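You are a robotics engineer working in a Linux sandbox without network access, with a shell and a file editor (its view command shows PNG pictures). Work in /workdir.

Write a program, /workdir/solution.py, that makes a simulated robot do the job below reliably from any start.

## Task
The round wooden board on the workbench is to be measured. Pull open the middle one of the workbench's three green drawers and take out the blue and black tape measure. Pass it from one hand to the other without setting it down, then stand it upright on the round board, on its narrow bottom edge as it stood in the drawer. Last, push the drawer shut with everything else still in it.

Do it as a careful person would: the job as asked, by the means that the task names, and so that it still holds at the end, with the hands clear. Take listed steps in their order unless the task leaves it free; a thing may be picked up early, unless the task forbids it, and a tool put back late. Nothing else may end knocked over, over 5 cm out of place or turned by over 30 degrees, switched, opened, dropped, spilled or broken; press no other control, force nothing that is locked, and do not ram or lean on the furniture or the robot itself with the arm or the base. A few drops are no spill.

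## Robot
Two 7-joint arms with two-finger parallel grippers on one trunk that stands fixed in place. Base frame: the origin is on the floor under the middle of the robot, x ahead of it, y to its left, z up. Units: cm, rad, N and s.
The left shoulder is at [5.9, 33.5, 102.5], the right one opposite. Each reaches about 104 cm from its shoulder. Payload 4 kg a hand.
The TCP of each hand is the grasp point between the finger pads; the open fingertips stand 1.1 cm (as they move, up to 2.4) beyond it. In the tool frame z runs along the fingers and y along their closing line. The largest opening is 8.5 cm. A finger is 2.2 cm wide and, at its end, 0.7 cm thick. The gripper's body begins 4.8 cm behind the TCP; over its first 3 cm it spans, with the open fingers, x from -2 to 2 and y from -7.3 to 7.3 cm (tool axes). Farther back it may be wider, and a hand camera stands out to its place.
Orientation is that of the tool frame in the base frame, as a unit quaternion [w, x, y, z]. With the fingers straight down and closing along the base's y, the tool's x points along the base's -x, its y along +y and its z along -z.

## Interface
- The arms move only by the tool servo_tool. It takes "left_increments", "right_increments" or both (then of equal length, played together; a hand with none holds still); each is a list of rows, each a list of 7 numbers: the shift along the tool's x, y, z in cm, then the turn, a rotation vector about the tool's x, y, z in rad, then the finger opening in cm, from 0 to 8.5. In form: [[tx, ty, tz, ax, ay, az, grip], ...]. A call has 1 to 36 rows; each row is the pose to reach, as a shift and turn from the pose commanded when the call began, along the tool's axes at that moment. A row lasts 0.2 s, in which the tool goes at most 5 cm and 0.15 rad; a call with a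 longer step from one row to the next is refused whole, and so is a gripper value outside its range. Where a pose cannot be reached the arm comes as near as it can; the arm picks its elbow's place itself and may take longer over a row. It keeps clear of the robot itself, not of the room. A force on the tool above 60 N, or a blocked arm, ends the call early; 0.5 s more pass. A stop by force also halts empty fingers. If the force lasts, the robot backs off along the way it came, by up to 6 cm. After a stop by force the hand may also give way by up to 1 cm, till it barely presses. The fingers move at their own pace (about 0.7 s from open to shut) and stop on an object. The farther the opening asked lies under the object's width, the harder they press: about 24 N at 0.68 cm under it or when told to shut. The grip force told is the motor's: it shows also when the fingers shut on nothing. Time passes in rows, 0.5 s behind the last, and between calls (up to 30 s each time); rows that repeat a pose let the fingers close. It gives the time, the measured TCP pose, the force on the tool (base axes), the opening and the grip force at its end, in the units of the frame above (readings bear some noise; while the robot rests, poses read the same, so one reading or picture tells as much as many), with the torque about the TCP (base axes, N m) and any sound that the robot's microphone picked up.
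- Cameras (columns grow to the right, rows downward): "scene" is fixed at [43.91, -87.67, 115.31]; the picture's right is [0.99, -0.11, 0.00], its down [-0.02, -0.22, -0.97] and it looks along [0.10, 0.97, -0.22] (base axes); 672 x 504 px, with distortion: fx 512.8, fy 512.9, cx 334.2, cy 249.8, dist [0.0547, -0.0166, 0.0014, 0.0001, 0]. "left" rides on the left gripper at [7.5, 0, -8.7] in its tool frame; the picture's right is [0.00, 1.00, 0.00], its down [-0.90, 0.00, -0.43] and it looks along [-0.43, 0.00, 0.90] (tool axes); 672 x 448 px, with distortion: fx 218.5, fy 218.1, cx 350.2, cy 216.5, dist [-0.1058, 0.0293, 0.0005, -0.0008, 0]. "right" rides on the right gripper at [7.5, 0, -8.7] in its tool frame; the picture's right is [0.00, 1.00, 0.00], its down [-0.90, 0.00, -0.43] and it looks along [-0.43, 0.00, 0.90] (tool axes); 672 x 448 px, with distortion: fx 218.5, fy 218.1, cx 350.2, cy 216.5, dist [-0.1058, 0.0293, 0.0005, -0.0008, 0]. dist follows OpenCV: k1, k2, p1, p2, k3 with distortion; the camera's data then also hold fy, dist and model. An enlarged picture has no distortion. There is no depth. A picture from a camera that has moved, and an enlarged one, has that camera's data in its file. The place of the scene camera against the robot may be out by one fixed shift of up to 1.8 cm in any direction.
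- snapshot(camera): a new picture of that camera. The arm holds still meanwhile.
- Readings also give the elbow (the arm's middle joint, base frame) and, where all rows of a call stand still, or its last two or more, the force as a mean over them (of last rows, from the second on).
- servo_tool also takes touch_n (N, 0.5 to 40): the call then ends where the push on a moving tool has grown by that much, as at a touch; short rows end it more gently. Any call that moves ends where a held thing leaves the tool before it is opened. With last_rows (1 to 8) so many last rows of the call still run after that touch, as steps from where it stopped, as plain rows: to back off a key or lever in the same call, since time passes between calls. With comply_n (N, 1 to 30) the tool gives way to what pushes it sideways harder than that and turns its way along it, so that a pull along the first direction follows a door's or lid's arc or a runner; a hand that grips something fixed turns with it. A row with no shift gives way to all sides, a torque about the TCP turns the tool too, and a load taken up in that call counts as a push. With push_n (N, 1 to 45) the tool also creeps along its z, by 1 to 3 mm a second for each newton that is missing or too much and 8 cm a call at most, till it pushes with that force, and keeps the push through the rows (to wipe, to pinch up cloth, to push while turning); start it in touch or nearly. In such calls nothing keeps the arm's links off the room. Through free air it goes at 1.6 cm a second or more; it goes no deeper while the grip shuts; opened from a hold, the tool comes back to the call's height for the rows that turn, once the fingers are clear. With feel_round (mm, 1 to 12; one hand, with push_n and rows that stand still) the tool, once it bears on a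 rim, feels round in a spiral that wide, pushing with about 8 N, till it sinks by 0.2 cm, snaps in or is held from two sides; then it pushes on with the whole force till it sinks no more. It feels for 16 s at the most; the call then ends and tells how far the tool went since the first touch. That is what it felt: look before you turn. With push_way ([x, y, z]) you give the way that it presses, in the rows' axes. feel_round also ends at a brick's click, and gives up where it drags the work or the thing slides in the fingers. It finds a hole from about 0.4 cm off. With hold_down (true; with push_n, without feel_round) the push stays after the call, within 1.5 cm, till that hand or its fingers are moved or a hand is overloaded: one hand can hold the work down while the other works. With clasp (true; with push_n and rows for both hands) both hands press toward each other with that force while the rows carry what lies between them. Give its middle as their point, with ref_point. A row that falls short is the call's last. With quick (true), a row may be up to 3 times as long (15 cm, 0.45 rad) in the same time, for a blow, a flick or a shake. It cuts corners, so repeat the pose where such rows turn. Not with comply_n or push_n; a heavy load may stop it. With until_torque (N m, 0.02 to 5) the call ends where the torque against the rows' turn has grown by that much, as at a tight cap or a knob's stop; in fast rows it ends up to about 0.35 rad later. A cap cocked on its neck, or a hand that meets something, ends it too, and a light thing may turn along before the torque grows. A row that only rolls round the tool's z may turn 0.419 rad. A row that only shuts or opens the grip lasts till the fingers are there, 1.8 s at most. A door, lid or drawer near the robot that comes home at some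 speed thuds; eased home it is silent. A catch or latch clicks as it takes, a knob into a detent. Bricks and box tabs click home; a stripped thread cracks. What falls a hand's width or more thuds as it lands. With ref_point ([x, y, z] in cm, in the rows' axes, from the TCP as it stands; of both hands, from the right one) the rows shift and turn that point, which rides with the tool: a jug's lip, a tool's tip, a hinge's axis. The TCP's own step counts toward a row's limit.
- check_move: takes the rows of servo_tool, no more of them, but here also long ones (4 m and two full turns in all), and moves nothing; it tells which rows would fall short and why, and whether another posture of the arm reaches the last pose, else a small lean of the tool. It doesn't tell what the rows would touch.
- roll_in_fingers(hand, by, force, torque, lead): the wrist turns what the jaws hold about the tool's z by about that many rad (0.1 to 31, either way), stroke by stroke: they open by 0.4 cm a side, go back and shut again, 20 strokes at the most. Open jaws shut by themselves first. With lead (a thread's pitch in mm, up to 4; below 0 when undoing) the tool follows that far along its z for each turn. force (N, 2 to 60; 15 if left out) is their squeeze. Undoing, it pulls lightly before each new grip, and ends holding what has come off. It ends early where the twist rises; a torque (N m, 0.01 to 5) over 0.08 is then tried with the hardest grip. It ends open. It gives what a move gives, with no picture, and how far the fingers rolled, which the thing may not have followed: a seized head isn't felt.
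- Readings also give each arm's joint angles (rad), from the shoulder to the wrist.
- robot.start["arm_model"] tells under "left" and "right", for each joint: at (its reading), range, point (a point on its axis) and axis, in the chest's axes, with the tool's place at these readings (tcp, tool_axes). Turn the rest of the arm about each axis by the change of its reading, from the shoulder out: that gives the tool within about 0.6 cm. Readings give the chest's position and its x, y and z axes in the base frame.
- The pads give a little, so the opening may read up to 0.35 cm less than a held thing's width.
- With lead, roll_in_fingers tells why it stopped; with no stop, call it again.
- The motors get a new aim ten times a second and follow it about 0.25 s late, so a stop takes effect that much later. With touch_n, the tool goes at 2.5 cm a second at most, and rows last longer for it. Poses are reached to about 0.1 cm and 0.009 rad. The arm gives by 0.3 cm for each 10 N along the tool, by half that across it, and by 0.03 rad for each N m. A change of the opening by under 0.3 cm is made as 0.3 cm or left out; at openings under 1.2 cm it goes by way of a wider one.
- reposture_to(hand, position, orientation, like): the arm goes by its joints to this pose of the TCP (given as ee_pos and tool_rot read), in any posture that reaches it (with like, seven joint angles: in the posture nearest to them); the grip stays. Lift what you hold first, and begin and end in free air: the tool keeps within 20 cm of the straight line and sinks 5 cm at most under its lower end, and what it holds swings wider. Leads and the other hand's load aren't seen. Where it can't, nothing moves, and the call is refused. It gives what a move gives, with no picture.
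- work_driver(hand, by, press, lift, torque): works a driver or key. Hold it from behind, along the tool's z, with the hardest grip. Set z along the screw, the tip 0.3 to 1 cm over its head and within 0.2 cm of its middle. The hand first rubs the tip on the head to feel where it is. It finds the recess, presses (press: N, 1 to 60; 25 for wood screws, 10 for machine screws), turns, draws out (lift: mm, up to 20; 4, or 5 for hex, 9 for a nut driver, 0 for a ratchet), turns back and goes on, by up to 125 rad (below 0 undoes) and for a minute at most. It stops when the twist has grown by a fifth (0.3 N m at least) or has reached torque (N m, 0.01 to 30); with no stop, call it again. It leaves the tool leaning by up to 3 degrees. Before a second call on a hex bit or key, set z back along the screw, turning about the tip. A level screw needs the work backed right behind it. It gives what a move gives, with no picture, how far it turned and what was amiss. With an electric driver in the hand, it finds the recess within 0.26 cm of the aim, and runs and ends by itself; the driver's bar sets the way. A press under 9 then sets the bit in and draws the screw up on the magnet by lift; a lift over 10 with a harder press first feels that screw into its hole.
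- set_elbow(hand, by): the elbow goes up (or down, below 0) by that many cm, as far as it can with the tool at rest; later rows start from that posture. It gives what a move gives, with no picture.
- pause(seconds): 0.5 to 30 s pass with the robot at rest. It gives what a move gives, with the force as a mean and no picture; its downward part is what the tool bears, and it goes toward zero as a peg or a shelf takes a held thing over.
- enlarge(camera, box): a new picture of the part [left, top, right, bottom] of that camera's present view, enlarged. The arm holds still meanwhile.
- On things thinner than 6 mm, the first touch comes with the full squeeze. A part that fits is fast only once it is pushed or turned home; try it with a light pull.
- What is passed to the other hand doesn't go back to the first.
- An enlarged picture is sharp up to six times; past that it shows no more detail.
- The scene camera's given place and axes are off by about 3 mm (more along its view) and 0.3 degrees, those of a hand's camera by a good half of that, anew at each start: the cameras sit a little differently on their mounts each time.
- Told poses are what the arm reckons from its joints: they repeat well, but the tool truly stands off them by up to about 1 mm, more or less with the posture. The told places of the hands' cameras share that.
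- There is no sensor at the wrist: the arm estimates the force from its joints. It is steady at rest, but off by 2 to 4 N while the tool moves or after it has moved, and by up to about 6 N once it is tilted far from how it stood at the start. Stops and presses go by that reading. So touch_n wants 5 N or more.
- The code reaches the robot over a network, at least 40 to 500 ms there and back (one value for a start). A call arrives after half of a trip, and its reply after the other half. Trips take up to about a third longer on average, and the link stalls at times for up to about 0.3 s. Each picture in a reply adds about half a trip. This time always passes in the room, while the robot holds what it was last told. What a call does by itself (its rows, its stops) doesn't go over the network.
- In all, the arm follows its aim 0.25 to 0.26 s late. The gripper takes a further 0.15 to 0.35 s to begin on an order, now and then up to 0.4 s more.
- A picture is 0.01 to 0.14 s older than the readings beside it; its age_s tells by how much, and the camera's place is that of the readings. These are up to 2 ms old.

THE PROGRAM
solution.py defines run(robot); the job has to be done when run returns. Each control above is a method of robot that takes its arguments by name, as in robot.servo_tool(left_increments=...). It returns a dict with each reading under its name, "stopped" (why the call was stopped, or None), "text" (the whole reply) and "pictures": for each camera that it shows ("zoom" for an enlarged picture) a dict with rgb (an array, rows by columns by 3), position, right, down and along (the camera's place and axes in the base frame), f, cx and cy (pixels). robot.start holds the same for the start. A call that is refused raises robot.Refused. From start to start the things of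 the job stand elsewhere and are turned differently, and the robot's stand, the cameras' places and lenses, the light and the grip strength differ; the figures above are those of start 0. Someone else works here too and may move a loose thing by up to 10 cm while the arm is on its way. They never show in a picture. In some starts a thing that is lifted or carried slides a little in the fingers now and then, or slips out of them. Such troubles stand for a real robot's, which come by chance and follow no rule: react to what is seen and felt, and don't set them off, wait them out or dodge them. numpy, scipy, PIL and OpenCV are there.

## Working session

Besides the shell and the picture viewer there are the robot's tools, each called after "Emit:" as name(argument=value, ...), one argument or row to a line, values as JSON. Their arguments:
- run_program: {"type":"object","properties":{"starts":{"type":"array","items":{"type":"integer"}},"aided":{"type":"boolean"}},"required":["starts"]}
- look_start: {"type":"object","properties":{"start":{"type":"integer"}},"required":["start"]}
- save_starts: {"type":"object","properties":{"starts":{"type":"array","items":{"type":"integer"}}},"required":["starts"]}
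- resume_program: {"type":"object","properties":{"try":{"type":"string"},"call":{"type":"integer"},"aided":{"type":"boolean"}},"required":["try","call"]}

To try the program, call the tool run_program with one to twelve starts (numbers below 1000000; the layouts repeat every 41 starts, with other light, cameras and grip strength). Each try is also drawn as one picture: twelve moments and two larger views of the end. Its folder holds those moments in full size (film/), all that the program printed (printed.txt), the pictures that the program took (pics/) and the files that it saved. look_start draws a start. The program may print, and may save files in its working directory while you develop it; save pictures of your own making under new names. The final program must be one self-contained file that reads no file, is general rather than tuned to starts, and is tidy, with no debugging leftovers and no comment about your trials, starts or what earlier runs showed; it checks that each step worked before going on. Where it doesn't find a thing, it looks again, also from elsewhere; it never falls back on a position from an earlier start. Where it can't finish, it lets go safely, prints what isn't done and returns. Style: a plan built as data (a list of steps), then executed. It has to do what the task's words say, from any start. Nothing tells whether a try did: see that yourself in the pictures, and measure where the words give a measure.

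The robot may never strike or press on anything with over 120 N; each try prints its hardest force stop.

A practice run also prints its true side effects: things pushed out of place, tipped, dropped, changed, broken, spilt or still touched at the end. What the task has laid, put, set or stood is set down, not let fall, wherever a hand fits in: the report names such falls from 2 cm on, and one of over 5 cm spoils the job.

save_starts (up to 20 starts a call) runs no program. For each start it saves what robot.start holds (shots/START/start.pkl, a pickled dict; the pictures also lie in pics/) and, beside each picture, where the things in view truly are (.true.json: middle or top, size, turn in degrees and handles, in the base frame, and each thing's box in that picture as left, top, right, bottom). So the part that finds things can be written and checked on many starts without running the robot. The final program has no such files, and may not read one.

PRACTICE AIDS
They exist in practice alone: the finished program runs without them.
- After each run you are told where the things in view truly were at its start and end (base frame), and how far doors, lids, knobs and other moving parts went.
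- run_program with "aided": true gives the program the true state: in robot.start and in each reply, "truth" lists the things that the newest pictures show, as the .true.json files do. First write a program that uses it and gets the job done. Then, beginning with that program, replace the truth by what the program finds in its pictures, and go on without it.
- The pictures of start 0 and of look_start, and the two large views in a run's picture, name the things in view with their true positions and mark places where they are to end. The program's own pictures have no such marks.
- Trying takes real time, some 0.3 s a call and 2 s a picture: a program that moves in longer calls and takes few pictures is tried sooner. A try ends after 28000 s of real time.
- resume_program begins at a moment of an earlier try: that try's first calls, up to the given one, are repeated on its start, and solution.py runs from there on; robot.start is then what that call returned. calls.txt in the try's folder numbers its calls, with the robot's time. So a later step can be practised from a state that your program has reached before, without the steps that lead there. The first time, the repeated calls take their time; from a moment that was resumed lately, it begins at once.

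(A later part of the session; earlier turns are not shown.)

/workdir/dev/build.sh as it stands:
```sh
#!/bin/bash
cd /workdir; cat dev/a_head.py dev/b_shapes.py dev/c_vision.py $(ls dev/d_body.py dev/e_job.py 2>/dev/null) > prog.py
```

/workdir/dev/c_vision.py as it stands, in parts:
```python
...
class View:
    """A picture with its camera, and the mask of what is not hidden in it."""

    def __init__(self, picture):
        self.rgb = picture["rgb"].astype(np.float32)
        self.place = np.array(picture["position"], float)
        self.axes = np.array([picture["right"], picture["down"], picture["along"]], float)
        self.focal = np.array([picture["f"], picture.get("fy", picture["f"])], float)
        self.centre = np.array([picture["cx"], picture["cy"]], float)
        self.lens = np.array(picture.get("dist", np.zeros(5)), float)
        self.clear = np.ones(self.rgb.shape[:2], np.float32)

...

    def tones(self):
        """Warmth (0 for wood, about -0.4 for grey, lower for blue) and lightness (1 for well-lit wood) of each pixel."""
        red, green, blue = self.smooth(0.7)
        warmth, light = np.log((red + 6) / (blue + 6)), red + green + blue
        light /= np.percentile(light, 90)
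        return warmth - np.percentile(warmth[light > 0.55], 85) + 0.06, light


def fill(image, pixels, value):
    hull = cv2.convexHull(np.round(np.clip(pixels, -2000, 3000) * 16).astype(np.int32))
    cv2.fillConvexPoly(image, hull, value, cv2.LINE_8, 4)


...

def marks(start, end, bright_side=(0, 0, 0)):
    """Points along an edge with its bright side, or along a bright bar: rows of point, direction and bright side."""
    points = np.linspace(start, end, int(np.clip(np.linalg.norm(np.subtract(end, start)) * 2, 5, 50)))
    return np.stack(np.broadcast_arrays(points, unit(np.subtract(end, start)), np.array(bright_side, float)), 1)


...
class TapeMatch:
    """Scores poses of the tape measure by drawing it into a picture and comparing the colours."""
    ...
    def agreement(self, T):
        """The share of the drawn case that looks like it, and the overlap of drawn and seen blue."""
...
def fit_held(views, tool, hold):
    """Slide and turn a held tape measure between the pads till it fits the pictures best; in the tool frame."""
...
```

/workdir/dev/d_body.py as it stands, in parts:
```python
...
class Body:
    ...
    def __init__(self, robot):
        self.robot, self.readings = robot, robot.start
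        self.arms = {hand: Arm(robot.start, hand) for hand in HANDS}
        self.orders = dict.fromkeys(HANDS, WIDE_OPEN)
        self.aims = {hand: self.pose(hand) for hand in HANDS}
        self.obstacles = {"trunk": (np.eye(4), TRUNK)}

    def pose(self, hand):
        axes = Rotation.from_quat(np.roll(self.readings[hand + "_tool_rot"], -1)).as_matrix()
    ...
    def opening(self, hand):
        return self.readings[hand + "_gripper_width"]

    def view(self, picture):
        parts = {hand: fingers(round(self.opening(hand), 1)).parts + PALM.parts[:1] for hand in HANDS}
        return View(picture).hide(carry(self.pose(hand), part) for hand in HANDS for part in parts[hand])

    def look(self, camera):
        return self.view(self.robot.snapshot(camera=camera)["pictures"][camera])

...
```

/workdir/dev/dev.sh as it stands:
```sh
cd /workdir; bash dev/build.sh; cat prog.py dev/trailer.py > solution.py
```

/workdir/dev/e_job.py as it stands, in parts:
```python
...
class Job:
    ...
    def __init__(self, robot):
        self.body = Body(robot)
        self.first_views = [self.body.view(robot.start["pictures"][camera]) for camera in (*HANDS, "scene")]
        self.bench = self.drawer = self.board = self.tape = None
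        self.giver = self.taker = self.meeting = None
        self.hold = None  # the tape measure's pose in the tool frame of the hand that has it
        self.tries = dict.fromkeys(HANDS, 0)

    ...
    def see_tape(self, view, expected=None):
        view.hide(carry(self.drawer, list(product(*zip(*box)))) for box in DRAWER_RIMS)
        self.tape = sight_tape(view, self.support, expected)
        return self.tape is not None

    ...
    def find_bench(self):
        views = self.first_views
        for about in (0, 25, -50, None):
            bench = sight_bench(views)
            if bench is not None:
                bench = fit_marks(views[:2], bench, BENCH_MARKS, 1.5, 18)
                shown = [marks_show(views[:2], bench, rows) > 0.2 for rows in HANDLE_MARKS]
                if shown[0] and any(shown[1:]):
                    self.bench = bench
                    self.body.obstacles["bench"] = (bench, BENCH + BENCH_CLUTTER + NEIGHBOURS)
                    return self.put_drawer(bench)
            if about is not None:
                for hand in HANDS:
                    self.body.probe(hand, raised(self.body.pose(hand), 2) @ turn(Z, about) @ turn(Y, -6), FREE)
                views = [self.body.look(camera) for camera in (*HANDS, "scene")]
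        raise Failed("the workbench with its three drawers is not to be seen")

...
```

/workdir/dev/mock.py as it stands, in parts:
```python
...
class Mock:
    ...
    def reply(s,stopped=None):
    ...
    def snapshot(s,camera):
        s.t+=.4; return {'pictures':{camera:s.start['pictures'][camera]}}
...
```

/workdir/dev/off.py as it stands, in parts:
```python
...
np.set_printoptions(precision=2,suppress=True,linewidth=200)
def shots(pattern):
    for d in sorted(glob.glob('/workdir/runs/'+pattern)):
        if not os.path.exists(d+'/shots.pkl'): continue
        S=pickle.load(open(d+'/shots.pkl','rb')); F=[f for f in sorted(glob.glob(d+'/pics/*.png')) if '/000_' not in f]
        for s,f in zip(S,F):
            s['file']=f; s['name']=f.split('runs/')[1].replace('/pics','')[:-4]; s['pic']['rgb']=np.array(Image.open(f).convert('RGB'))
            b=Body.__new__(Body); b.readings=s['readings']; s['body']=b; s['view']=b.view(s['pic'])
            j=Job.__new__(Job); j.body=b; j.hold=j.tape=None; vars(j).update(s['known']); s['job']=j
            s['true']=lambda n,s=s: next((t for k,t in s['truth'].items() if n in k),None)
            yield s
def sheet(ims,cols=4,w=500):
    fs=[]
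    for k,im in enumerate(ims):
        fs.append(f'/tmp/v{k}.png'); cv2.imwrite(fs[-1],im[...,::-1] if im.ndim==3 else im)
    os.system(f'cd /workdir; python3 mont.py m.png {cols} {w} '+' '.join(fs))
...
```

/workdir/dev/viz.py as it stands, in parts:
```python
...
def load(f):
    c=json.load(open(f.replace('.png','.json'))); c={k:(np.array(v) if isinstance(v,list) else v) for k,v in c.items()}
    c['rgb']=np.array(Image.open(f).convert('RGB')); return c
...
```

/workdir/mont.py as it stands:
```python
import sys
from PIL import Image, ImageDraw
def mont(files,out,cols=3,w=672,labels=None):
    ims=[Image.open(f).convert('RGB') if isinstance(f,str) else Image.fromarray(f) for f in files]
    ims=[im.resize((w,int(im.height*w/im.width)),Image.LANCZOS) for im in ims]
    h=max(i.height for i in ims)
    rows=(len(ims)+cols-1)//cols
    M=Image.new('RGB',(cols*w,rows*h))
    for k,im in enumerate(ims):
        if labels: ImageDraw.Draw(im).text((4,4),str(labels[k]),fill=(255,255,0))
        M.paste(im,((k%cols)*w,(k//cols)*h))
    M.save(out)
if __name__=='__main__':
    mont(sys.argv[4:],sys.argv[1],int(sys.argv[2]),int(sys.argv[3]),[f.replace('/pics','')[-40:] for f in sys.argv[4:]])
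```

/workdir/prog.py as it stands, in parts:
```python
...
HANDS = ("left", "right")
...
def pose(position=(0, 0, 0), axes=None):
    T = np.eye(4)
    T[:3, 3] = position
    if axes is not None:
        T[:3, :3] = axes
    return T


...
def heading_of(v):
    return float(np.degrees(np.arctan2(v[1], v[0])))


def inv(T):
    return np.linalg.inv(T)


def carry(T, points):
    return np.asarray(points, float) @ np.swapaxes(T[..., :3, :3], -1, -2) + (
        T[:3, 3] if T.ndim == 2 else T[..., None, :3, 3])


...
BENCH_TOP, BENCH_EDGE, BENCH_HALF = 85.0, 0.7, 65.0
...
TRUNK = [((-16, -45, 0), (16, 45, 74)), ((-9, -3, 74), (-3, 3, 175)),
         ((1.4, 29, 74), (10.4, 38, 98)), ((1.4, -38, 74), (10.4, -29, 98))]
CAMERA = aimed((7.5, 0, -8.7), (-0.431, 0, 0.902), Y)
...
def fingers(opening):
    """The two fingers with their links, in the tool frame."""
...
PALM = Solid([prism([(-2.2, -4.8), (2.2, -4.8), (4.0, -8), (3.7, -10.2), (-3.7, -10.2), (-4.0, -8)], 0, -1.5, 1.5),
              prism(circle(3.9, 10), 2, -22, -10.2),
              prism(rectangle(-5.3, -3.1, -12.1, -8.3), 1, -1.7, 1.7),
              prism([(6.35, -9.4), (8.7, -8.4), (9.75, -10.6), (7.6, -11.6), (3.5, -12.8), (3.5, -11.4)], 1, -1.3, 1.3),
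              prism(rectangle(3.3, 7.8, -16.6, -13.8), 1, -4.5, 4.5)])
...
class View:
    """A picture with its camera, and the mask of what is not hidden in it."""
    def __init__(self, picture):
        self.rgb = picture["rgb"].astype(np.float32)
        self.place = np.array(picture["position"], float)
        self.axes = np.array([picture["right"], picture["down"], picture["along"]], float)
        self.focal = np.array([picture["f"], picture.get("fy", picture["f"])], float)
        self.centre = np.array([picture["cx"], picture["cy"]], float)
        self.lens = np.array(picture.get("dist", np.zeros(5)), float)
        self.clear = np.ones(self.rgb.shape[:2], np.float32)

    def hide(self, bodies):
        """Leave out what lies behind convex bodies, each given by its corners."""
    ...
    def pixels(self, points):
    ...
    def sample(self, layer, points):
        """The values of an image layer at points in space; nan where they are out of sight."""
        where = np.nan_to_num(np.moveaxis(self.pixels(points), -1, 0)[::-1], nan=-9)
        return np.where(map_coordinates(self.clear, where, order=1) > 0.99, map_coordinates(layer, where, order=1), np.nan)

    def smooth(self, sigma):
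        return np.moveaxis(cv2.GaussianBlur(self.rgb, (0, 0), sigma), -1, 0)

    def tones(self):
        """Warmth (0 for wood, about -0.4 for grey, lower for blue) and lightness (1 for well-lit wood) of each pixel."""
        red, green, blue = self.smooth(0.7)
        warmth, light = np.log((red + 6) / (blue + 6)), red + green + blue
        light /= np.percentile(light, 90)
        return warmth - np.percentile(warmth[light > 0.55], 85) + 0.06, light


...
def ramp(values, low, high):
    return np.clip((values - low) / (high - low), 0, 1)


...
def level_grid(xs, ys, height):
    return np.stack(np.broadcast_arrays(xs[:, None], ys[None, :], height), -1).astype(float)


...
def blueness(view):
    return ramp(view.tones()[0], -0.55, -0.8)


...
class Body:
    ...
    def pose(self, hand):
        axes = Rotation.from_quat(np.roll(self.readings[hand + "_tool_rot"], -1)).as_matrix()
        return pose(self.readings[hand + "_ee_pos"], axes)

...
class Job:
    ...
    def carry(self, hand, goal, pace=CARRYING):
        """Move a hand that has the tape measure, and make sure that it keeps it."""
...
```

```bash
cd /workdir; for n in 55 22 28; do echo "#### $n"; grep -v "^    \|==" runs/014_start$n/log.txt | cut -c1-200; done; grep -h "see_hold" runs/014*/log.txt | cut -c1-160; grep see_board runs/014_start52/log.txt; python3 mont.py m.png 3 650 $(ls runs/014_start55/pics/*.png | tail -1) $(ls runs/014_start22/pics/*.png | tail -1) $(ls runs/014_start28/pics/*.png | tail -1)
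```

```text
#### 55
[8 13s] see_board True 0.5 [ 92.11 -18.76  87.  ] err [ 0.39 -0.34]
[20 42s] see_drawer True s=29.38 err [-0.    0.09]
[20 42s] see_tape [10.15 12.05 72.  ] 67 up=1 err [ 0.13  0.05 -0.1 ] yaw -1 tilt 0/1
[23 49s] see_tape [ 9.98 12.37 70.2 ] -58 up=0 err [ 0.25 -1.7   0.05] yaw -126 tilt 90/1
#### 22
[2 4s] see_board True 0.5 [86.58 -7.46 87.  ] 
[15 40s] see_drawer True s=27.29 err [-0.04  0.13]
[15 40s] see_tape [13.3  13.91 72.  ] 171 up=1 err [-0.19 -0.02 -0.1 ] yaw 2 tilt 0/1
#### 28
[2 3s] see_board True 0.5 [ 70.35 -21.34  87.  ] err [-0.05 -0.06]
[15 37s] see_drawer True s=22.41 err [-0.06  0.17]
[15 37s] see_tape [16.09 13.08 72.  ] -168 up=1 err [ 0.15 -0.28 -0.1 ] yaw 0 tilt 0/1
[30 78s] see_hold moved [ 0.05 -0.18  0.43]  prior 
[42 104s] see_hold moved [-0.42  0.32 -1.12] err [ 0.14  0.01 -0.45] yaw -0 tilt 1/2 prior err [-0.27  0.01 -0.13] yaw -0 tilt 0/2
[31 85s] see_hold moved [ 0.12 -0.    0.62]  prior 
[43 112s] see_hold moved [ 0.01  0.07 -2.7 ]  prior 
[30 74s] see_hold moved [-0.16 -0.48 -2.54]  prior 
[42 98s] see_hold moved [-0.1   0.36 -1.21]  prior 
[30 81s] see_hold moved [-0.15 -0.63  3.06]  prior 
[42 107s] see_hold moved [-0.07 -0.18  2.98] err [ 0.15  0.08 -0.01] yaw 0 tilt 3/1 prior err [ 0.08  0.08 -0.2 ] yaw 0 tilt 0/1
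[31 84s] see_hold moved [ 0.08 -0.39  4.76]  prior 
[43 111s] see_hold moved [ 0.07 -0.37  0.28] err [-0.05  0.04  0.03] yaw -0 tilt 1/1 prior err [ 0.01  0.04 -0.34] yaw -0 tilt 1/1
[33 82s] see_hold moved [-0.06 -0.78 -2.71] err [ 0.21 -0.04  0.02] yaw -0 tilt 3/2 prior err [ 0.15 -0.04 -0.75] yaw -0 tilt 0/2
[45 105s] see_hold moved [ 0.21 -0.25  1.6 ] err [ 0.02 -0.04  0.2 ] yaw 0 tilt 1/1 prior err [ 0.24 -0.04 -0.05] yaw 0 tilt 0/1
[31 79s] see_hold moved [-0.43 -0.03  1.06]  prior 
[43 103s] see_hold moved [ 1.52  1.08 -9.15] err [-1.03 -0.17 -0.96] yaw 0 tilt 9/1 prior err [ 0.66 -0.17 -0.04] yaw 0 tilt 0/1
[30 82s] see_hold moved [-0.27 -0.13  0.96]  prior 
[42 109s] see_hold moved [ 0.04 -0.36  3.1 ] err [ 0.15  0.02 -0.14] yaw -0 tilt 3/2 prior err [ 0.19  0.02 -0.51] yaw -0 tilt 0/2
[31 88s] see_hold moved [ 0.21 -0.24 -0.91]  prior 
[43 114s] see_hold moved [-0.11  0.03  2.95] err [ 0.24 -0.2   0.08] yaw 0 tilt 3/1 prior err [ 0.14 -0.2   0.1 ] yaw 0 tilt 0/1
[2 4s] see_board True 0.5 [87.29  0.13 87.  ] err [0.31 0.07]
[41 100s] see_board True 0.15 [88.49  0.53 87.  ] err [-0.89 -0.33]
[43 103s] see_board True 0.04 [88.49  0.53 87.  ] err [-0.89 -0.33]
[50 115s] see_board True 0.4 [88.49  0.53 87.  ] err [-0.89 -0.33]
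```

View /workdir/m.png

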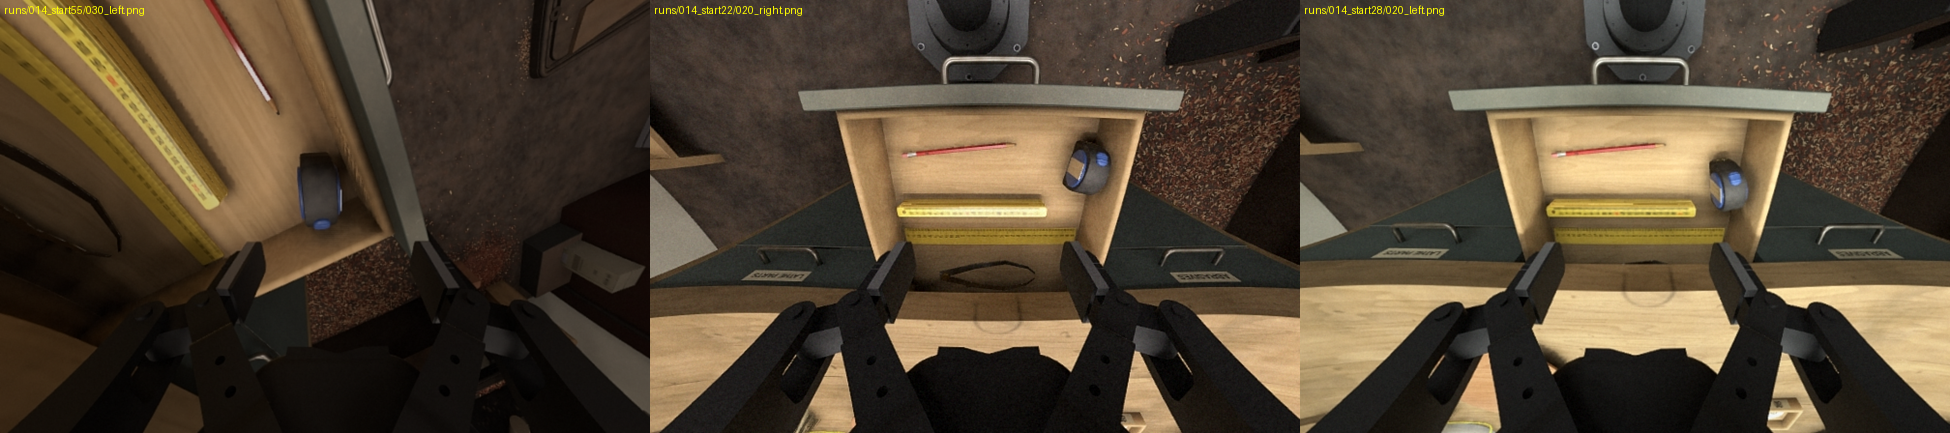

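```bash
cd /workdir && cat > t3.py <<'E'
from dev.off import *
ims=[]
for s in shots('01[34]*'):
    if not s['step'].startswith('take'): continue
    v=s['view']; t=s['true']('tape')
    if t is None: continue
    warmth,light=v.tones(); b=blueness(v)
    other = np.maximum(ramp(warmth, -0.28, -0.14) * ramp(light, 0.22, 0.36), ramp(light, 0.85, 1.0)) * (1 - b)
    dark=1-b-other
    c=v.pixels(np.array(t['centre'])).astype(int); W=np.s_[max(0,c[1]-70):max(0,c[1]-70)+140,c[0]-70:c[0]+70]
    cl=np.dstack([other*255,other*200+b*80,b*255]).astype(np.uint8)
    wm=cv2.applyColorMap(np.clip((warmth+0.8)*255,0,255).astype(np.uint8),cv2.COLORMAP_JET)[...,::-1]
    ims.append(np.hstack([(255*(s['pic']['rgb'][W]/255.)**.6).astype(np.uint8),cl[W],wm[W]])); print(len(ims)-1,s['name'])
sheet(ims[:20],4,490)
E
python3 t3.py
```

```text
0 013_start44/025_left
1 013_start48/024_left
2 013_start55/028_left
3 013_start57/026_left
4 013_start60/025_left
5 013_start67/034_right
6 014_start20/026_left
7 014_start21/026_left
8 014_start23/026_left
9 014_start24/026_left
10 014_start25/026_left
11 014_start27/029_right
12 014_start52/027_left
13 014_start55/030_left
14 014_start60/027_left
```

View /workdir/m.png

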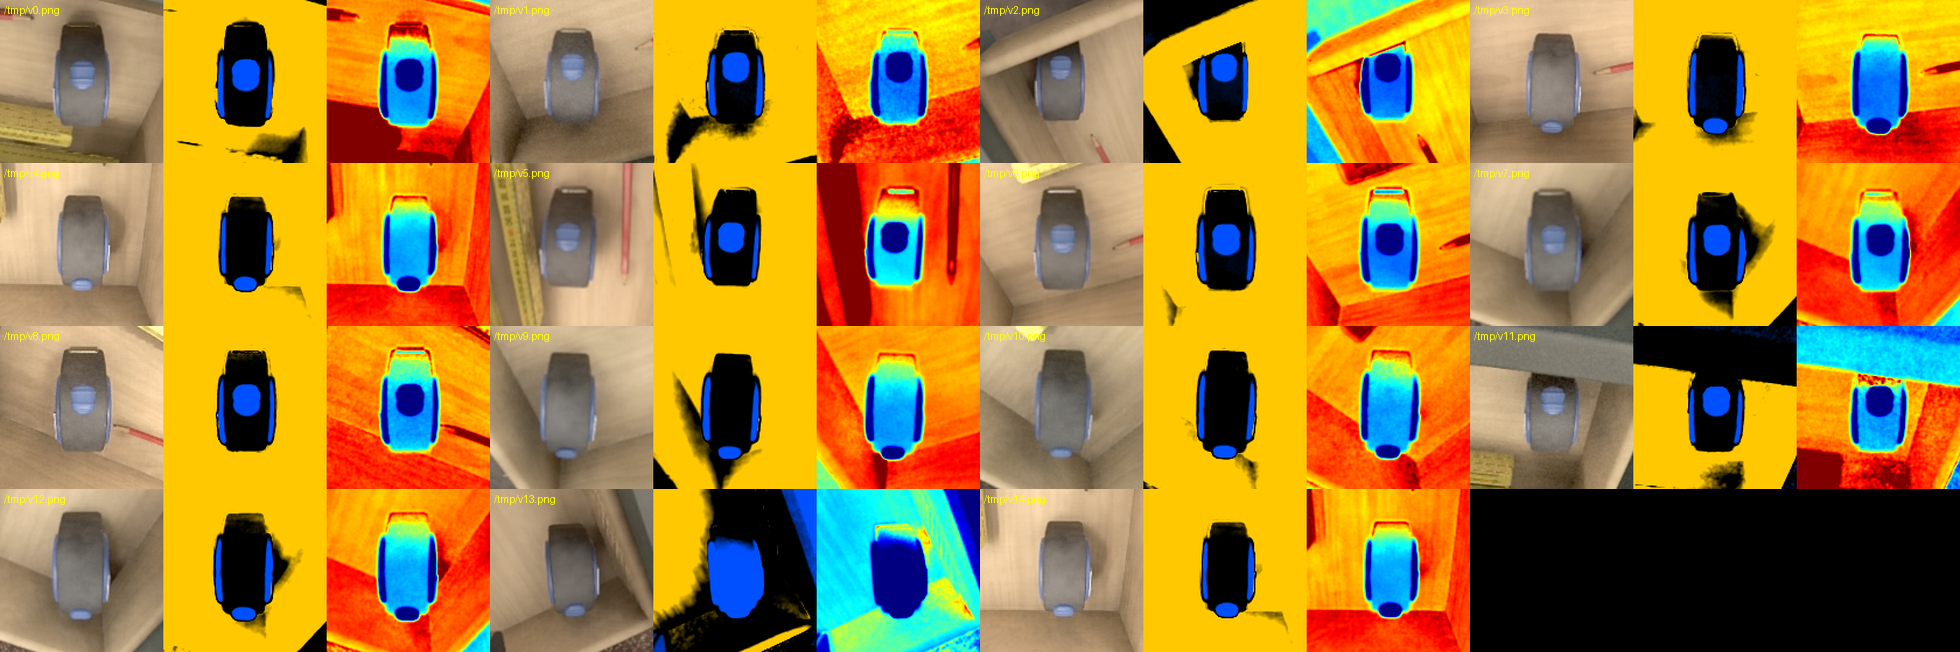

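```bash
cd /workdir && cat runs/014_start55/pics/000_left.json | head -30 | tr -d '\n ' ; echo; cat > t3.py <<'E'
from dev.off import *
def bw(v,bench):
    red,green,blue=v.smooth(0.7); w=v.sample(np.log((red+6)/(blue+6)),carry(bench,level_grid(np.arange(3,30.),np.arange(-60,60.),85.)))
    return np.isfinite(w).sum(), np.round(np.nanmedian(w),2)
cur=None
for s in shots('01[34]*'):
    run=s['name'].split('/')[0]
    if not hasattr(s['job'],'bench'): continue
    if run!=cur:
        cur=run; W={}
        for h in HANDS:
            pic=json.load(open(f'runs/{run}/pics/000_{h}.json')); pic['rgb']=np.array(Image.open(f'runs/{run}/pics/000_{h}.png').convert('RGB'))
            v=View(pic); T=pose(v.place,v.axes.T)@inv(CAMERA); v.hide(carry(T,p) for p in fingers(8.5).parts+PALM.parts[:1]); W[h]=bw(v,s['job'].bench)
        print('\n',run,W,end=' ')
    if s['cam']=='scene': continue
    red,green,blue=s['view'].smooth(0.7); warmth=np.log((red+6)/(blue+6)); light=red+green+blue
    print(s['step'][:2],f"{np.percentile(warmth[light > np.percentile(light, 75)], 65)-W[s['cam']][1]:.2f}",end=' ')
E
python3 t3.py 2>&1 | sed 's/np.int64//g; s/np.float32//g; s/np.float64//g'
```

```text
{"position":[38.55,28.76,119.06],"right":[0.0025,1.0,0.0018],"down":[0.9018,-0.003,0.4321],"along":[0.4321,0.0006,-0.9018],"f":218.5,"cx":350.2,"cy":216.5,"fy":218.1,"dist":[-0.1058,0.0293,0.0005,-0.0008,0],"model":"radial","age_s":0.03}

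 013_start44 {'left': ((2192), (0.58)), 'right': ((1656), (0.56))} pu 0.02 ta 0.05 pa 0.00 pa -0.02 st -0.01 st -0.00 pu -0.29 
 013_start48 {'left': ((2232), (0.56)), 'right': ((1919), (0.56))} pu 0.03 ta 0.13 pa -0.01 pa -0.03 st -0.19 st -0.25 st -0.02 st -0.04 pu -0.30 
 013_start55 {'left': ((932), (0.57)), 'right': ((1192), (0.57))} pu 0.04 ta 0.10 pa -0.05 pa -0.05 st -0.00 st -0.00 st 0.00 
 013_start56 {'left': ((2172), (0.51)), 'right': ((2257), (0.54))} fi -0.01 fi -0.01 fi -0.02 
 013_start57 {'left': ((2252), (0.61)), 'right': ((2107), (0.5))} fi -0.02 pu 0.04 ta 0.13 pa -0.01 pa -0.03 st -0.06 st -0.03 pu -0.28 
 013_start60 {'left': ((1507), (0.54)), 'right': ((1872), (0.34))} pu 0.05 ta 0.12 pa -0.05 pa -0.01 st -0.04 st -0.04 st -0.04 
 013_start67 {'left': ((2024), (0.4)), 'right': ((755), (0.59))} pu 0.02 ta 0.08 pa -0.28 pa -0.29 st 0.01 st 0.01 pu -0.26 
 014_start20 {'left': ((1750), (0.63)), 'right': ((2038), (0.49))} fi -0.02 pu 0.04 ta 0.10 pa -0.01 pa -0.02 st -0.02 st -0.02 st -0.02 
 014_start21 {'left': ((2458), (0.53)), 'right': ((2055), (0.54))} fi -0.01 pu 0.03 ta 0.06 pa -0.01 pa -0.02 st -0.02 st -0.03 st -0.03 
 014_start22 {'left': ((1932), (0.43)), 'right': ((2076), (0.49))} fi -0.01 pu 0.04 
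 014_start23 {'left': ((1794), (0.58)), 'right': ((1951), (0.49))} fi -0.01 pu 0.04 ta 0.12 pa 0.00 pa -0.05 st -0.03 st -0.04 st -0.03 
 014_start24 {'left': ((1927), (0.49)), 'right': ((2238), (0.44))} fi -0.01 pu 0.04 ta 0.09 pa 0.01 pa -0.01 st -0.01 st -0.01 st -0.01 
 014_start25 {'left': ((2134), (0.48)), 'right': ((1960), (0.5))} fi -0.01 pu 0.04 ta 0.12 pa 0.01 pa -0.01 st -0.01 st -0.02 st -0.02 
 014_start27 {'left': ((2056), (0.47)), 'right': ((2163), (0.57))} fi -0.01 pu 0.03 ta 0.06 pa 0.02 pa 0.00 st 0.00 st -0.12 st -0.03 
 014_start28 {'left': ((2139), (0.44)), 'right': ((1708), (0.46))} fi -0.01 pu 0.03 
 014_start52 {'left': ((2330), (0.49)), 'right': ((2193), (0.51))} fi -0.01 pu 0.04 ta 0.09 pa 0.01 pa -0.01 st -0.02 st -0.03 st -0.05 
 014_start55 {'left': ((934), (0.57)), 'right': ((1194), (0.57))} fi -0.03 pu 0.04 ta 0.09 
 014_start56 {'left': ((2172), (0.51)), 'right': ((2257), (0.54))} fi 0.01 pu 0.02 ta 0.10 pa 0.01 pa -0.02 st -0.01 st -0.01 st -0.02 
 014_start60 {'left': ((1507), (0.54)), 'right': ((1872), (0.34))} fi -0.01 pu 0.05 ta 0.12 pa -0.05 pa -0.00 st -0.03 st -0.04 st -0.03 
```

```bash
cd /workdir && python3 - <<'E'
p='dev/c_vision.py'; s=open(p).read()
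s=s.replace('''    def __init__(self, picture):
        self.rgb = picture["rgb"].astype(np.float32)
''','''    def __init__(self, picture, wood=None):
        self.rgb, self.wood = picture["rgb"].astype(np.float32), wood
''')
s=s.replace('''    """A picture with its camera, and the mask of what is not hidden in it."""''','''    """A picture with its camera, the warmth that wood has for that camera, and the mask of what is not hidden."""''')
a=s.index('    def tones'); b=s.index('def fill')
s=s[:a]+'''    def warmth(self):
        red, _, blue = self.smooth(0.7)
        return np.log((red + 6) / (blue + 6))

    def tones(self):
        """Warmth (0 for wood, about -0.4 for grey, lower for blue) and lightness (1 for lit wood) of each pixel."""
        warmth, light = self.warmth(), self.smooth(0.7).sum(0)
        wood = np.percentile(warmth[light >= np.percentile(light, 75)], 65)
        if self.wood is not None:
            wood = np.clip(wood, self.wood - 0.02, self.wood + 0.12)
        return warmth - wood, light / np.percentile(light, 90)


'''+s[b:]
s=s.replace('''def marks(start''','''def bench_warmth(view, bench):
    """The warmth of the bench top in a picture; None if too little of it shows."""
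    values = view.sample(view.warmth(), carry(bench, level_grid(np.arange(3, 30), np.arange(-60, 60), BENCH_TOP)))
    return np.nanmedian(values) if np.isfinite(values).sum() > 200 else None


def marks(start''')
open(p,'w').write(s)
p='dev/d_body.py'; s=open(p).read()
s=s.replace('''    def view(self, picture):
''','''    def view(self, reply, camera):
''').replace('''return View(picture).hide(carry(self.pose(hand), part) for hand in HANDS for part in parts[hand])''','''view = View(reply["pictures"][camera], self.wood.get(camera))
        return view.hide(carry(self.pose(hand), part) for hand in HANDS for part in parts[hand])''')
s=s.replace('''self.view(self.robot.snapshot(camera=camera)["pictures"][camera])''','''self.view(self.robot.snapshot(camera=camera), camera)''')
s=s.replace('''        self.obstacles = {"trunk": (np.eye(4), TRUNK)}
''','''        self.obstacles = {"trunk": (np.eye(4), TRUNK)}
        self.wood = {}
''')
open(p,'w').write(s)
p='dev/e_job.py'; s=open(p).read()
s=s.replace('''self.body.view(robot.start["pictures"][camera])''','''self.body.view(robot.start, camera)''')
s=s.replace('''                    self.body.obstacles["bench"] =''','''                    self.body.wood = {hand: bench_warmth(view, bench) for hand, view in zip(HANDS, views)}
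                    self.body.obstacles["bench"] =''')
open(p,'w').write(s)
p='dev/off.py'; s=open(p).read()
s=s.replace("s['view']=b.view(s['pic'])","b.wood=wood(d,s['known'].get('bench')); s['view']=b.view({'pictures':{s['cam']:s['pic']}},s['cam'])")
s=s.replace("def shots(","""_W={}
def wood(d,bench):
    if bench is None: return {}
    if d not in _W:
        _W[d]={}
        for h in HANDS:
            pic=json.load(open(f'{d}/pics/000_{h}.json')); pic['rgb']=np.array(Image.open(f'{d}/pics/000_{h}.png').convert('RGB'))
            v=View(pic); T=pose(v.place,v.axes.T)@inv(CAMERA); v.hide(carry(T,p) for p in fingers(8.5).parts+PALM.parts[:1]); _W[d][h]=bench_warmth(v,bench)
    return _W[d]
def shots(""")
open(p,'w').write(s)
E
bash dev/dev.sh; cat > t4.py <<'E'
# tape + hold fits against truth on saved pictures
from dev.off import *
import sys
def err(T,t):
    return f"{(np.array(t['centre']) - T[:3, 3]) @ T[:3, :3]} yaw {(heading_of(T[:3, 0]) - t['yaw'] + 180) % 360 - 180:.0f} tilt {np.degrees(np.arccos(np.clip(T[2, 2], -1, 1))):.0f}/{t['tilt']}"
for s in shots(sys.argv[1]):
    j=s['job']; t=s['true']('tape'); b=s['body']; h=s['cam']
    if t is None or h=='scene' or not hasattr(j,'board'): continue
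    held=b.opening(h)<4 
    if s['step'].startswith('stand') and held:
        H=fit_held([s['view']],b.pose(h),j.hold); m=TapeMatch(s['view'],np.array(t['centre']))
        print(s['name'],'HOLD',err(b.pose(h)@H,t),np.round(m.agreement(b.pose(h)@H),2),'prior',err(b.pose(h)@j.hold,t),np.round(m.agreement(b.pose(h)@j.hold),2))
    elif not held and not s['step'].startswith('pass') and len(sys.argv)>2:
        t0=time.time(); ok=j.see_tape(s['view'],np.array(t['centre'])+(.5,.5,0) if not s['step'].startswith('pull') else None)
        print(s['name'],err(j.tape,t) if ok else None,np.round(TapeMatch(s['view'],j.tape[:3,3]).agreement(j.tape),2) if ok else '',round(time.time()-t0,1))
E
python3 t4.py '01[34]*' 1
```

```text
013_start44/018_left [ 0.04 -0.1  -0.1 ] yaw 1 tilt 0/1 [0.88 0.76] 0.7
013_start44/025_left [-0.11 -0.04 -0.1 ] yaw 1 tilt 0/1 [0.93 0.68] 0.7
013_start44/051_right HOLD [ 0.19 -0.05 -0.34] yaw 0 tilt 3/0 [0.97 0.63] prior [ 0.01 -0.05 -0.09] yaw 0 tilt 0/0 [0.98 0.55]
013_start44/058_right [-0.07  0.08 -0.1 ] yaw -0 tilt 0/1 [0.97 0.44] 0.7
013_start48/018_right [ 0.29  0.4  -0.1 ] yaw 1 tilt 0/1 [0.87 0.73] 0.7
013_start48/024_left [-0.09  0.04 -0.1 ] yaw -1 tilt 0/1 [0.89 0.6 ] 0.7
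013_start48/051_right HOLD [ 0.32  0.04 -0.55] yaw -0 tilt 6/2 [0.97 0.47] prior [-0.04  0.04 -0.24] yaw -0 tilt 0/2 [0.97 0.29]
013_start48/053_right HOLD [-0.03  0.08  0.03] yaw -0 tilt 3/7 [0.97 0.39] prior [-0.1   0.08  0.04] yaw -0 tilt 0/7 [0.97 0.42]
013_start48/055_right HOLD [ 0.04 -0.11 -0.16] yaw -0 tilt 12/15 [0.98 0.41] prior [ 1.03 -0.11  4.25] yaw -0 tilt 0/15 [0.9 0. ]
013_start48/064_right [-0.3  -0.26 -0.1 ] yaw 2 tilt 0/1 [0.94 0.46] 0.7
013_start55/024_left [ 0.14  0.04 -0.1 ] yaw 0 tilt 0/1 [0.95 0.53] 0.7
013_start55/028_left [-0.4  -0.61 -0.1 ] yaw 33 tilt 0/1 [0.71 0.36] 0.7
013_start55/056_right HOLD [ 0.04  0.03 -0.32] yaw 0 tilt 0/3 [0.98 0.58] prior [-0.    0.03 -0.33] yaw 0 tilt 0/3 [0.97 0.58]
013_start55/064_right [-0.27 -0.12 -0.1 ] yaw 1 tilt 0/1 [0.97 0.47] 0.7
013_start57/020_right [ 0.01 -0.06 -0.1 ] yaw 1 tilt 0/1 [0.86 0.73] 0.7
013_start57/026_left [-0.16 -0.02 -0.1 ] yaw 0 tilt 0/1 [0.95 0.45] 0.7
013_start57/052_right HOLD [-0.03 -0.16 -0.42] yaw 0 tilt 1/1 [0.89 0.81] prior [ 0.13 -0.16 -0.29] yaw 0 tilt 0/1 [0.89 0.75]
013_start57/060_right [ 0.18 -0.26 -0.1 ] yaw -2 tilt 0/1 [0.87 0.74] 0.7
013_start60/019_right [-0.05  0.1  -0.1 ] yaw 1 tilt 0/1 [0.87 0.72] 0.7
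013_start60/025_left [ 0.19 -0.01 -0.1 ] yaw 0 tilt 0/1 [0.94 0.5 ] 0.7
013_start60/051_right HOLD [ 0.08 -0.17 -0.19] yaw -0 tilt 3/1 [0.89 0.85] prior [ 0.11 -0.17 -0.05] yaw -0 tilt 0/1 [0.88 0.81]
013_start60/053_right HOLD [ 0.02  0.   -0.27] yaw -1 tilt 1/1 [0.89 0.85] prior [ 0.02  0.   -0.06] yaw -1 tilt 0/1 [0.9  0.85]
013_start60/055_right HOLD [-0.08  0.01 -0.31] yaw -1 tilt 1/1 [0.88 0.86] prior [-0.02  0.01 -0.18] yaw -1 tilt 0/1 [0.9  0.85]
013_start67/028_right [ 0.09  0.61 -0.1 ] yaw 0 tilt 0/1 [0.79 0.72] 0.7
013_start67/034_right [-0.17 -0.   -0.1 ] yaw -0 tilt 0/1 [0.89 0.7 ] 0.7
014_start20/020_right [ 0.05  0.03 -0.1 ] yaw -1 tilt 0/1 [0.89 0.73] 0.7
014_start20/026_left [ 0.03  0.01 -0.1 ] yaw 0 tilt 0/1 [0.9  0.69] 0.7
014_start20/054_right HOLD [ 0.18  0.1  -0.23] yaw -0 tilt 1/0 [0.98 0.48] prior [-0.21  0.1   0.04] yaw -0 tilt 0/0 [0.99 0.46]
014_start20/057_right HOLD [ 0.14  0.01 -0.45] yaw -0 tilt 1/2 [0.98 0.6 ] prior [-0.27  0.01 -0.13] yaw -0 tilt 0/2 [0.97 0.38]
014_start20/066_right [-0.04 -0.15 -0.1 ] yaw 1 tilt 0/1 [0.97 0.41] 0.7
014_start21/020_right [ 0.16  0.16 -0.1 ] yaw -0 tilt 0/1 [0.85 0.7 ] 0.7
014_start21/026_left [ 0.84  0.97 -0.1 ] yaw -35 tilt 0/1 [0.73 0.51] 0.7
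014_start21/056_right HOLD [-0.16 -0.05  0.04] yaw 0 tilt 2/1 [0.96 0.49] prior [ 0.12 -0.05 -0.08] yaw 0 tilt 0/1 [0.93 0.45]
014_start21/068_right [ 0.01  0.12 -0.1 ] yaw 1 tilt 0/1 [0.96 0.44] 0.7
014_start22/020_right [-0.19 -0.06 -0.1 ] yaw 2 tilt 0/1 [0.89 0.75] 0.7
014_start23/020_right [ 0.18  0.34 -0.1 ] yaw -0 tilt 0/1 [0.94 0.63] 0.7
014_start23/026_left [-0.11  0.08 -0.1 ] yaw 1 tilt 0/1 [0.88 0.63] 0.7
014_start23/054_right HOLD [ 0.09 -0.03 -0.09] yaw -1 tilt 0/1 [0.97 0.59] prior [ 0.07 -0.03  0.19] yaw -1 tilt 0/1 [0.99 0.45]
014_start23/066_right [-0.04 -0.14 -0.1 ] yaw 1 tilt 0/1 [0.96 0.48] 0.7
014_start24/020_right [-0.15  0.02 -0.1 ] yaw 2 tilt 0/1 [0.88 0.77] 0.7
014_start24/026_left [-0.1   0.41 -0.1 ] yaw -1 tilt 0/1 [0.96 0.47] 0.7
014_start24/055_right HOLD [ 0.06  0.04 -0.24] yaw -0 tilt 2/1 [0.88 0.85] prior [ 0.07  0.04 -0.25] yaw -0 tilt 0/1 [0.87 0.82]
014_start24/058_right HOLD [ 0.13  0.08 -0.05] yaw 0 tilt 3/1 [0.92 0.85] prior [ 0.08  0.08 -0.2 ] yaw 0 tilt 0/1 [0.88 0.82]
014_start24/067_right [ 0.04  0.03 -0.1 ] yaw -1 tilt 0/1 [0.89 0.69] 0.6
014_start25/020_right [ 0.21  0.03 -0.1 ] yaw 2 tilt 0/1 [0.86 0.82] 0.7
014_start25/026_left [ 0.17  0.06 -0.1 ] yaw -1 tilt 0/1 [0.97 0.45] 0.6
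014_start25/056_right HOLD [-0.87  0.04 -0.58] yaw -0 tilt 8/2 [0.89 0.81] prior [ 0.05  0.04 -0.29] yaw -0 tilt 0/2 [0.86 0.78]
014_start25/059_right HOLD [-0.03  0.04 -0.09] yaw -0 tilt 2/1 [0.89 0.8 ] prior [ 0.01  0.04 -0.34] yaw -0 tilt 1/1 [0.85 0.76]
014_start25/068_right [-0.16 -0.01 -0.1 ] yaw 0 tilt 0/1 [0.89 0.72] 0.6
014_start27/020_right [-0.01 -0.02 -0.1 ] yaw 2 tilt 0/1 [0.89 0.73] 0.7
014_start27/029_right [ 0.   -0.02 -0.1 ] yaw 2 tilt 0/1 [0.92 0.62] 0.7
014_start27/058_left HOLD [0.07 0.07 0.11] yaw -0 tilt 0/1 [0.96 0.65] prior [ 0.27  0.07 -0.01] yaw -0 tilt 0/1 [0.95 0.59]
014_start27/061_left HOLD [ 0.05 -0.04  0.17] yaw 0 tilt 1/1 [0.97 0.62] prior [ 0.24 -0.04 -0.05] yaw 0 tilt 0/1 [0.96 0.62]
014_start27/070_left [ 0.19 -0.13 -0.1 ] yaw 1 tilt 0/1 [0.95 0.5 ] 0.7
014_start28/020_left [ 0.07 -0.31 -0.1 ] yaw 1 tilt 0/1 [0.87 0.75] 0.7
014_start52/021_right [-0.05 -0.46 -0.1 ] yaw 1 tilt 0/1 [0.93 0.7 ] 0.7
014_start52/027_left [ 0.18  0.07 -0.1 ] yaw -1 tilt 0/1 [0.93 0.46] 0.7
014_start52/057_right HOLD [-0.95 -0.17 -1.12] yaw 1 tilt 7/1 [0.92 0.77] prior [ 0.66 -0.18 -0.05] yaw 0 tilt 1/1 [0.84 0.66]
014_start52/060_right HOLD [-1.04 -0.17 -0.97] yaw 0 tilt 9/1 [0.92 0.74] prior [ 0.66 -0.17 -0.04] yaw 0 tilt 0/1 [0.82 0.62]
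014_start52/068_right [ 0.44  0.14 -0.1 ] yaw 3 tilt 0/1 [0.92 0.7 ] 0.7
014_start55/026_left [ 0.13  0.06 -0.1 ] yaw -1 tilt 0/1 [0.95 0.53] 0.7
014_start55/030_left [ 0.01  0.26 -0.1 ] yaw -0 tilt 0/1 [0.96 0.55] 0.7
014_start56/023_left [ 0.08 -0.18 -0.1 ] yaw 1 tilt 0/1 [0.86 0.75] 0.7
014_start56/056_right HOLD [0.34 0.1  0.22] yaw 1 tilt 3/2 [0.91 0.77] prior [ 0.19  0.1  -0.53] yaw 1 tilt 0/2 [0.8  0.69]
014_start56/059_right HOLD [ 0.1   0.02 -0.15] yaw -0 tilt 2/2 [0.88 0.81] prior [ 0.19  0.02 -0.51] yaw -0 tilt 0/2 [0.79 0.68]
014_start56/068_right [ 0.26 -0.11 -0.1 ] yaw -1 tilt 0/1 [0.88 0.74] 0.8
014_start60/021_right [ 0.03  0.02 -0.1 ] yaw -0 tilt 0/1 [0.87 0.75] 0.7
014_start60/027_left [ 0.16 -0.04 -0.1 ] yaw -0 tilt 0/1 [0.94 0.5 ] 0.7
014_start60/057_right HOLD [ 0.08 -0.2   0.14] yaw 0 tilt 2/1 [0.88 0.77] prior [ 0.03 -0.2   0.05] yaw 0 tilt 0/1 [0.86 0.78]
014_start60/059_right HOLD [ 0.21 -0.2   0.08] yaw 0 tilt 2/1 [0.92 0.83] prior [ 0.14 -0.2   0.1 ] yaw 0 tilt 0/1 [0.89 0.82]
014_start60/069_right [ 0.02 -0.08 -0.1 ] yaw -0 tilt 0/1 [0.88 0.75] 0.7
```

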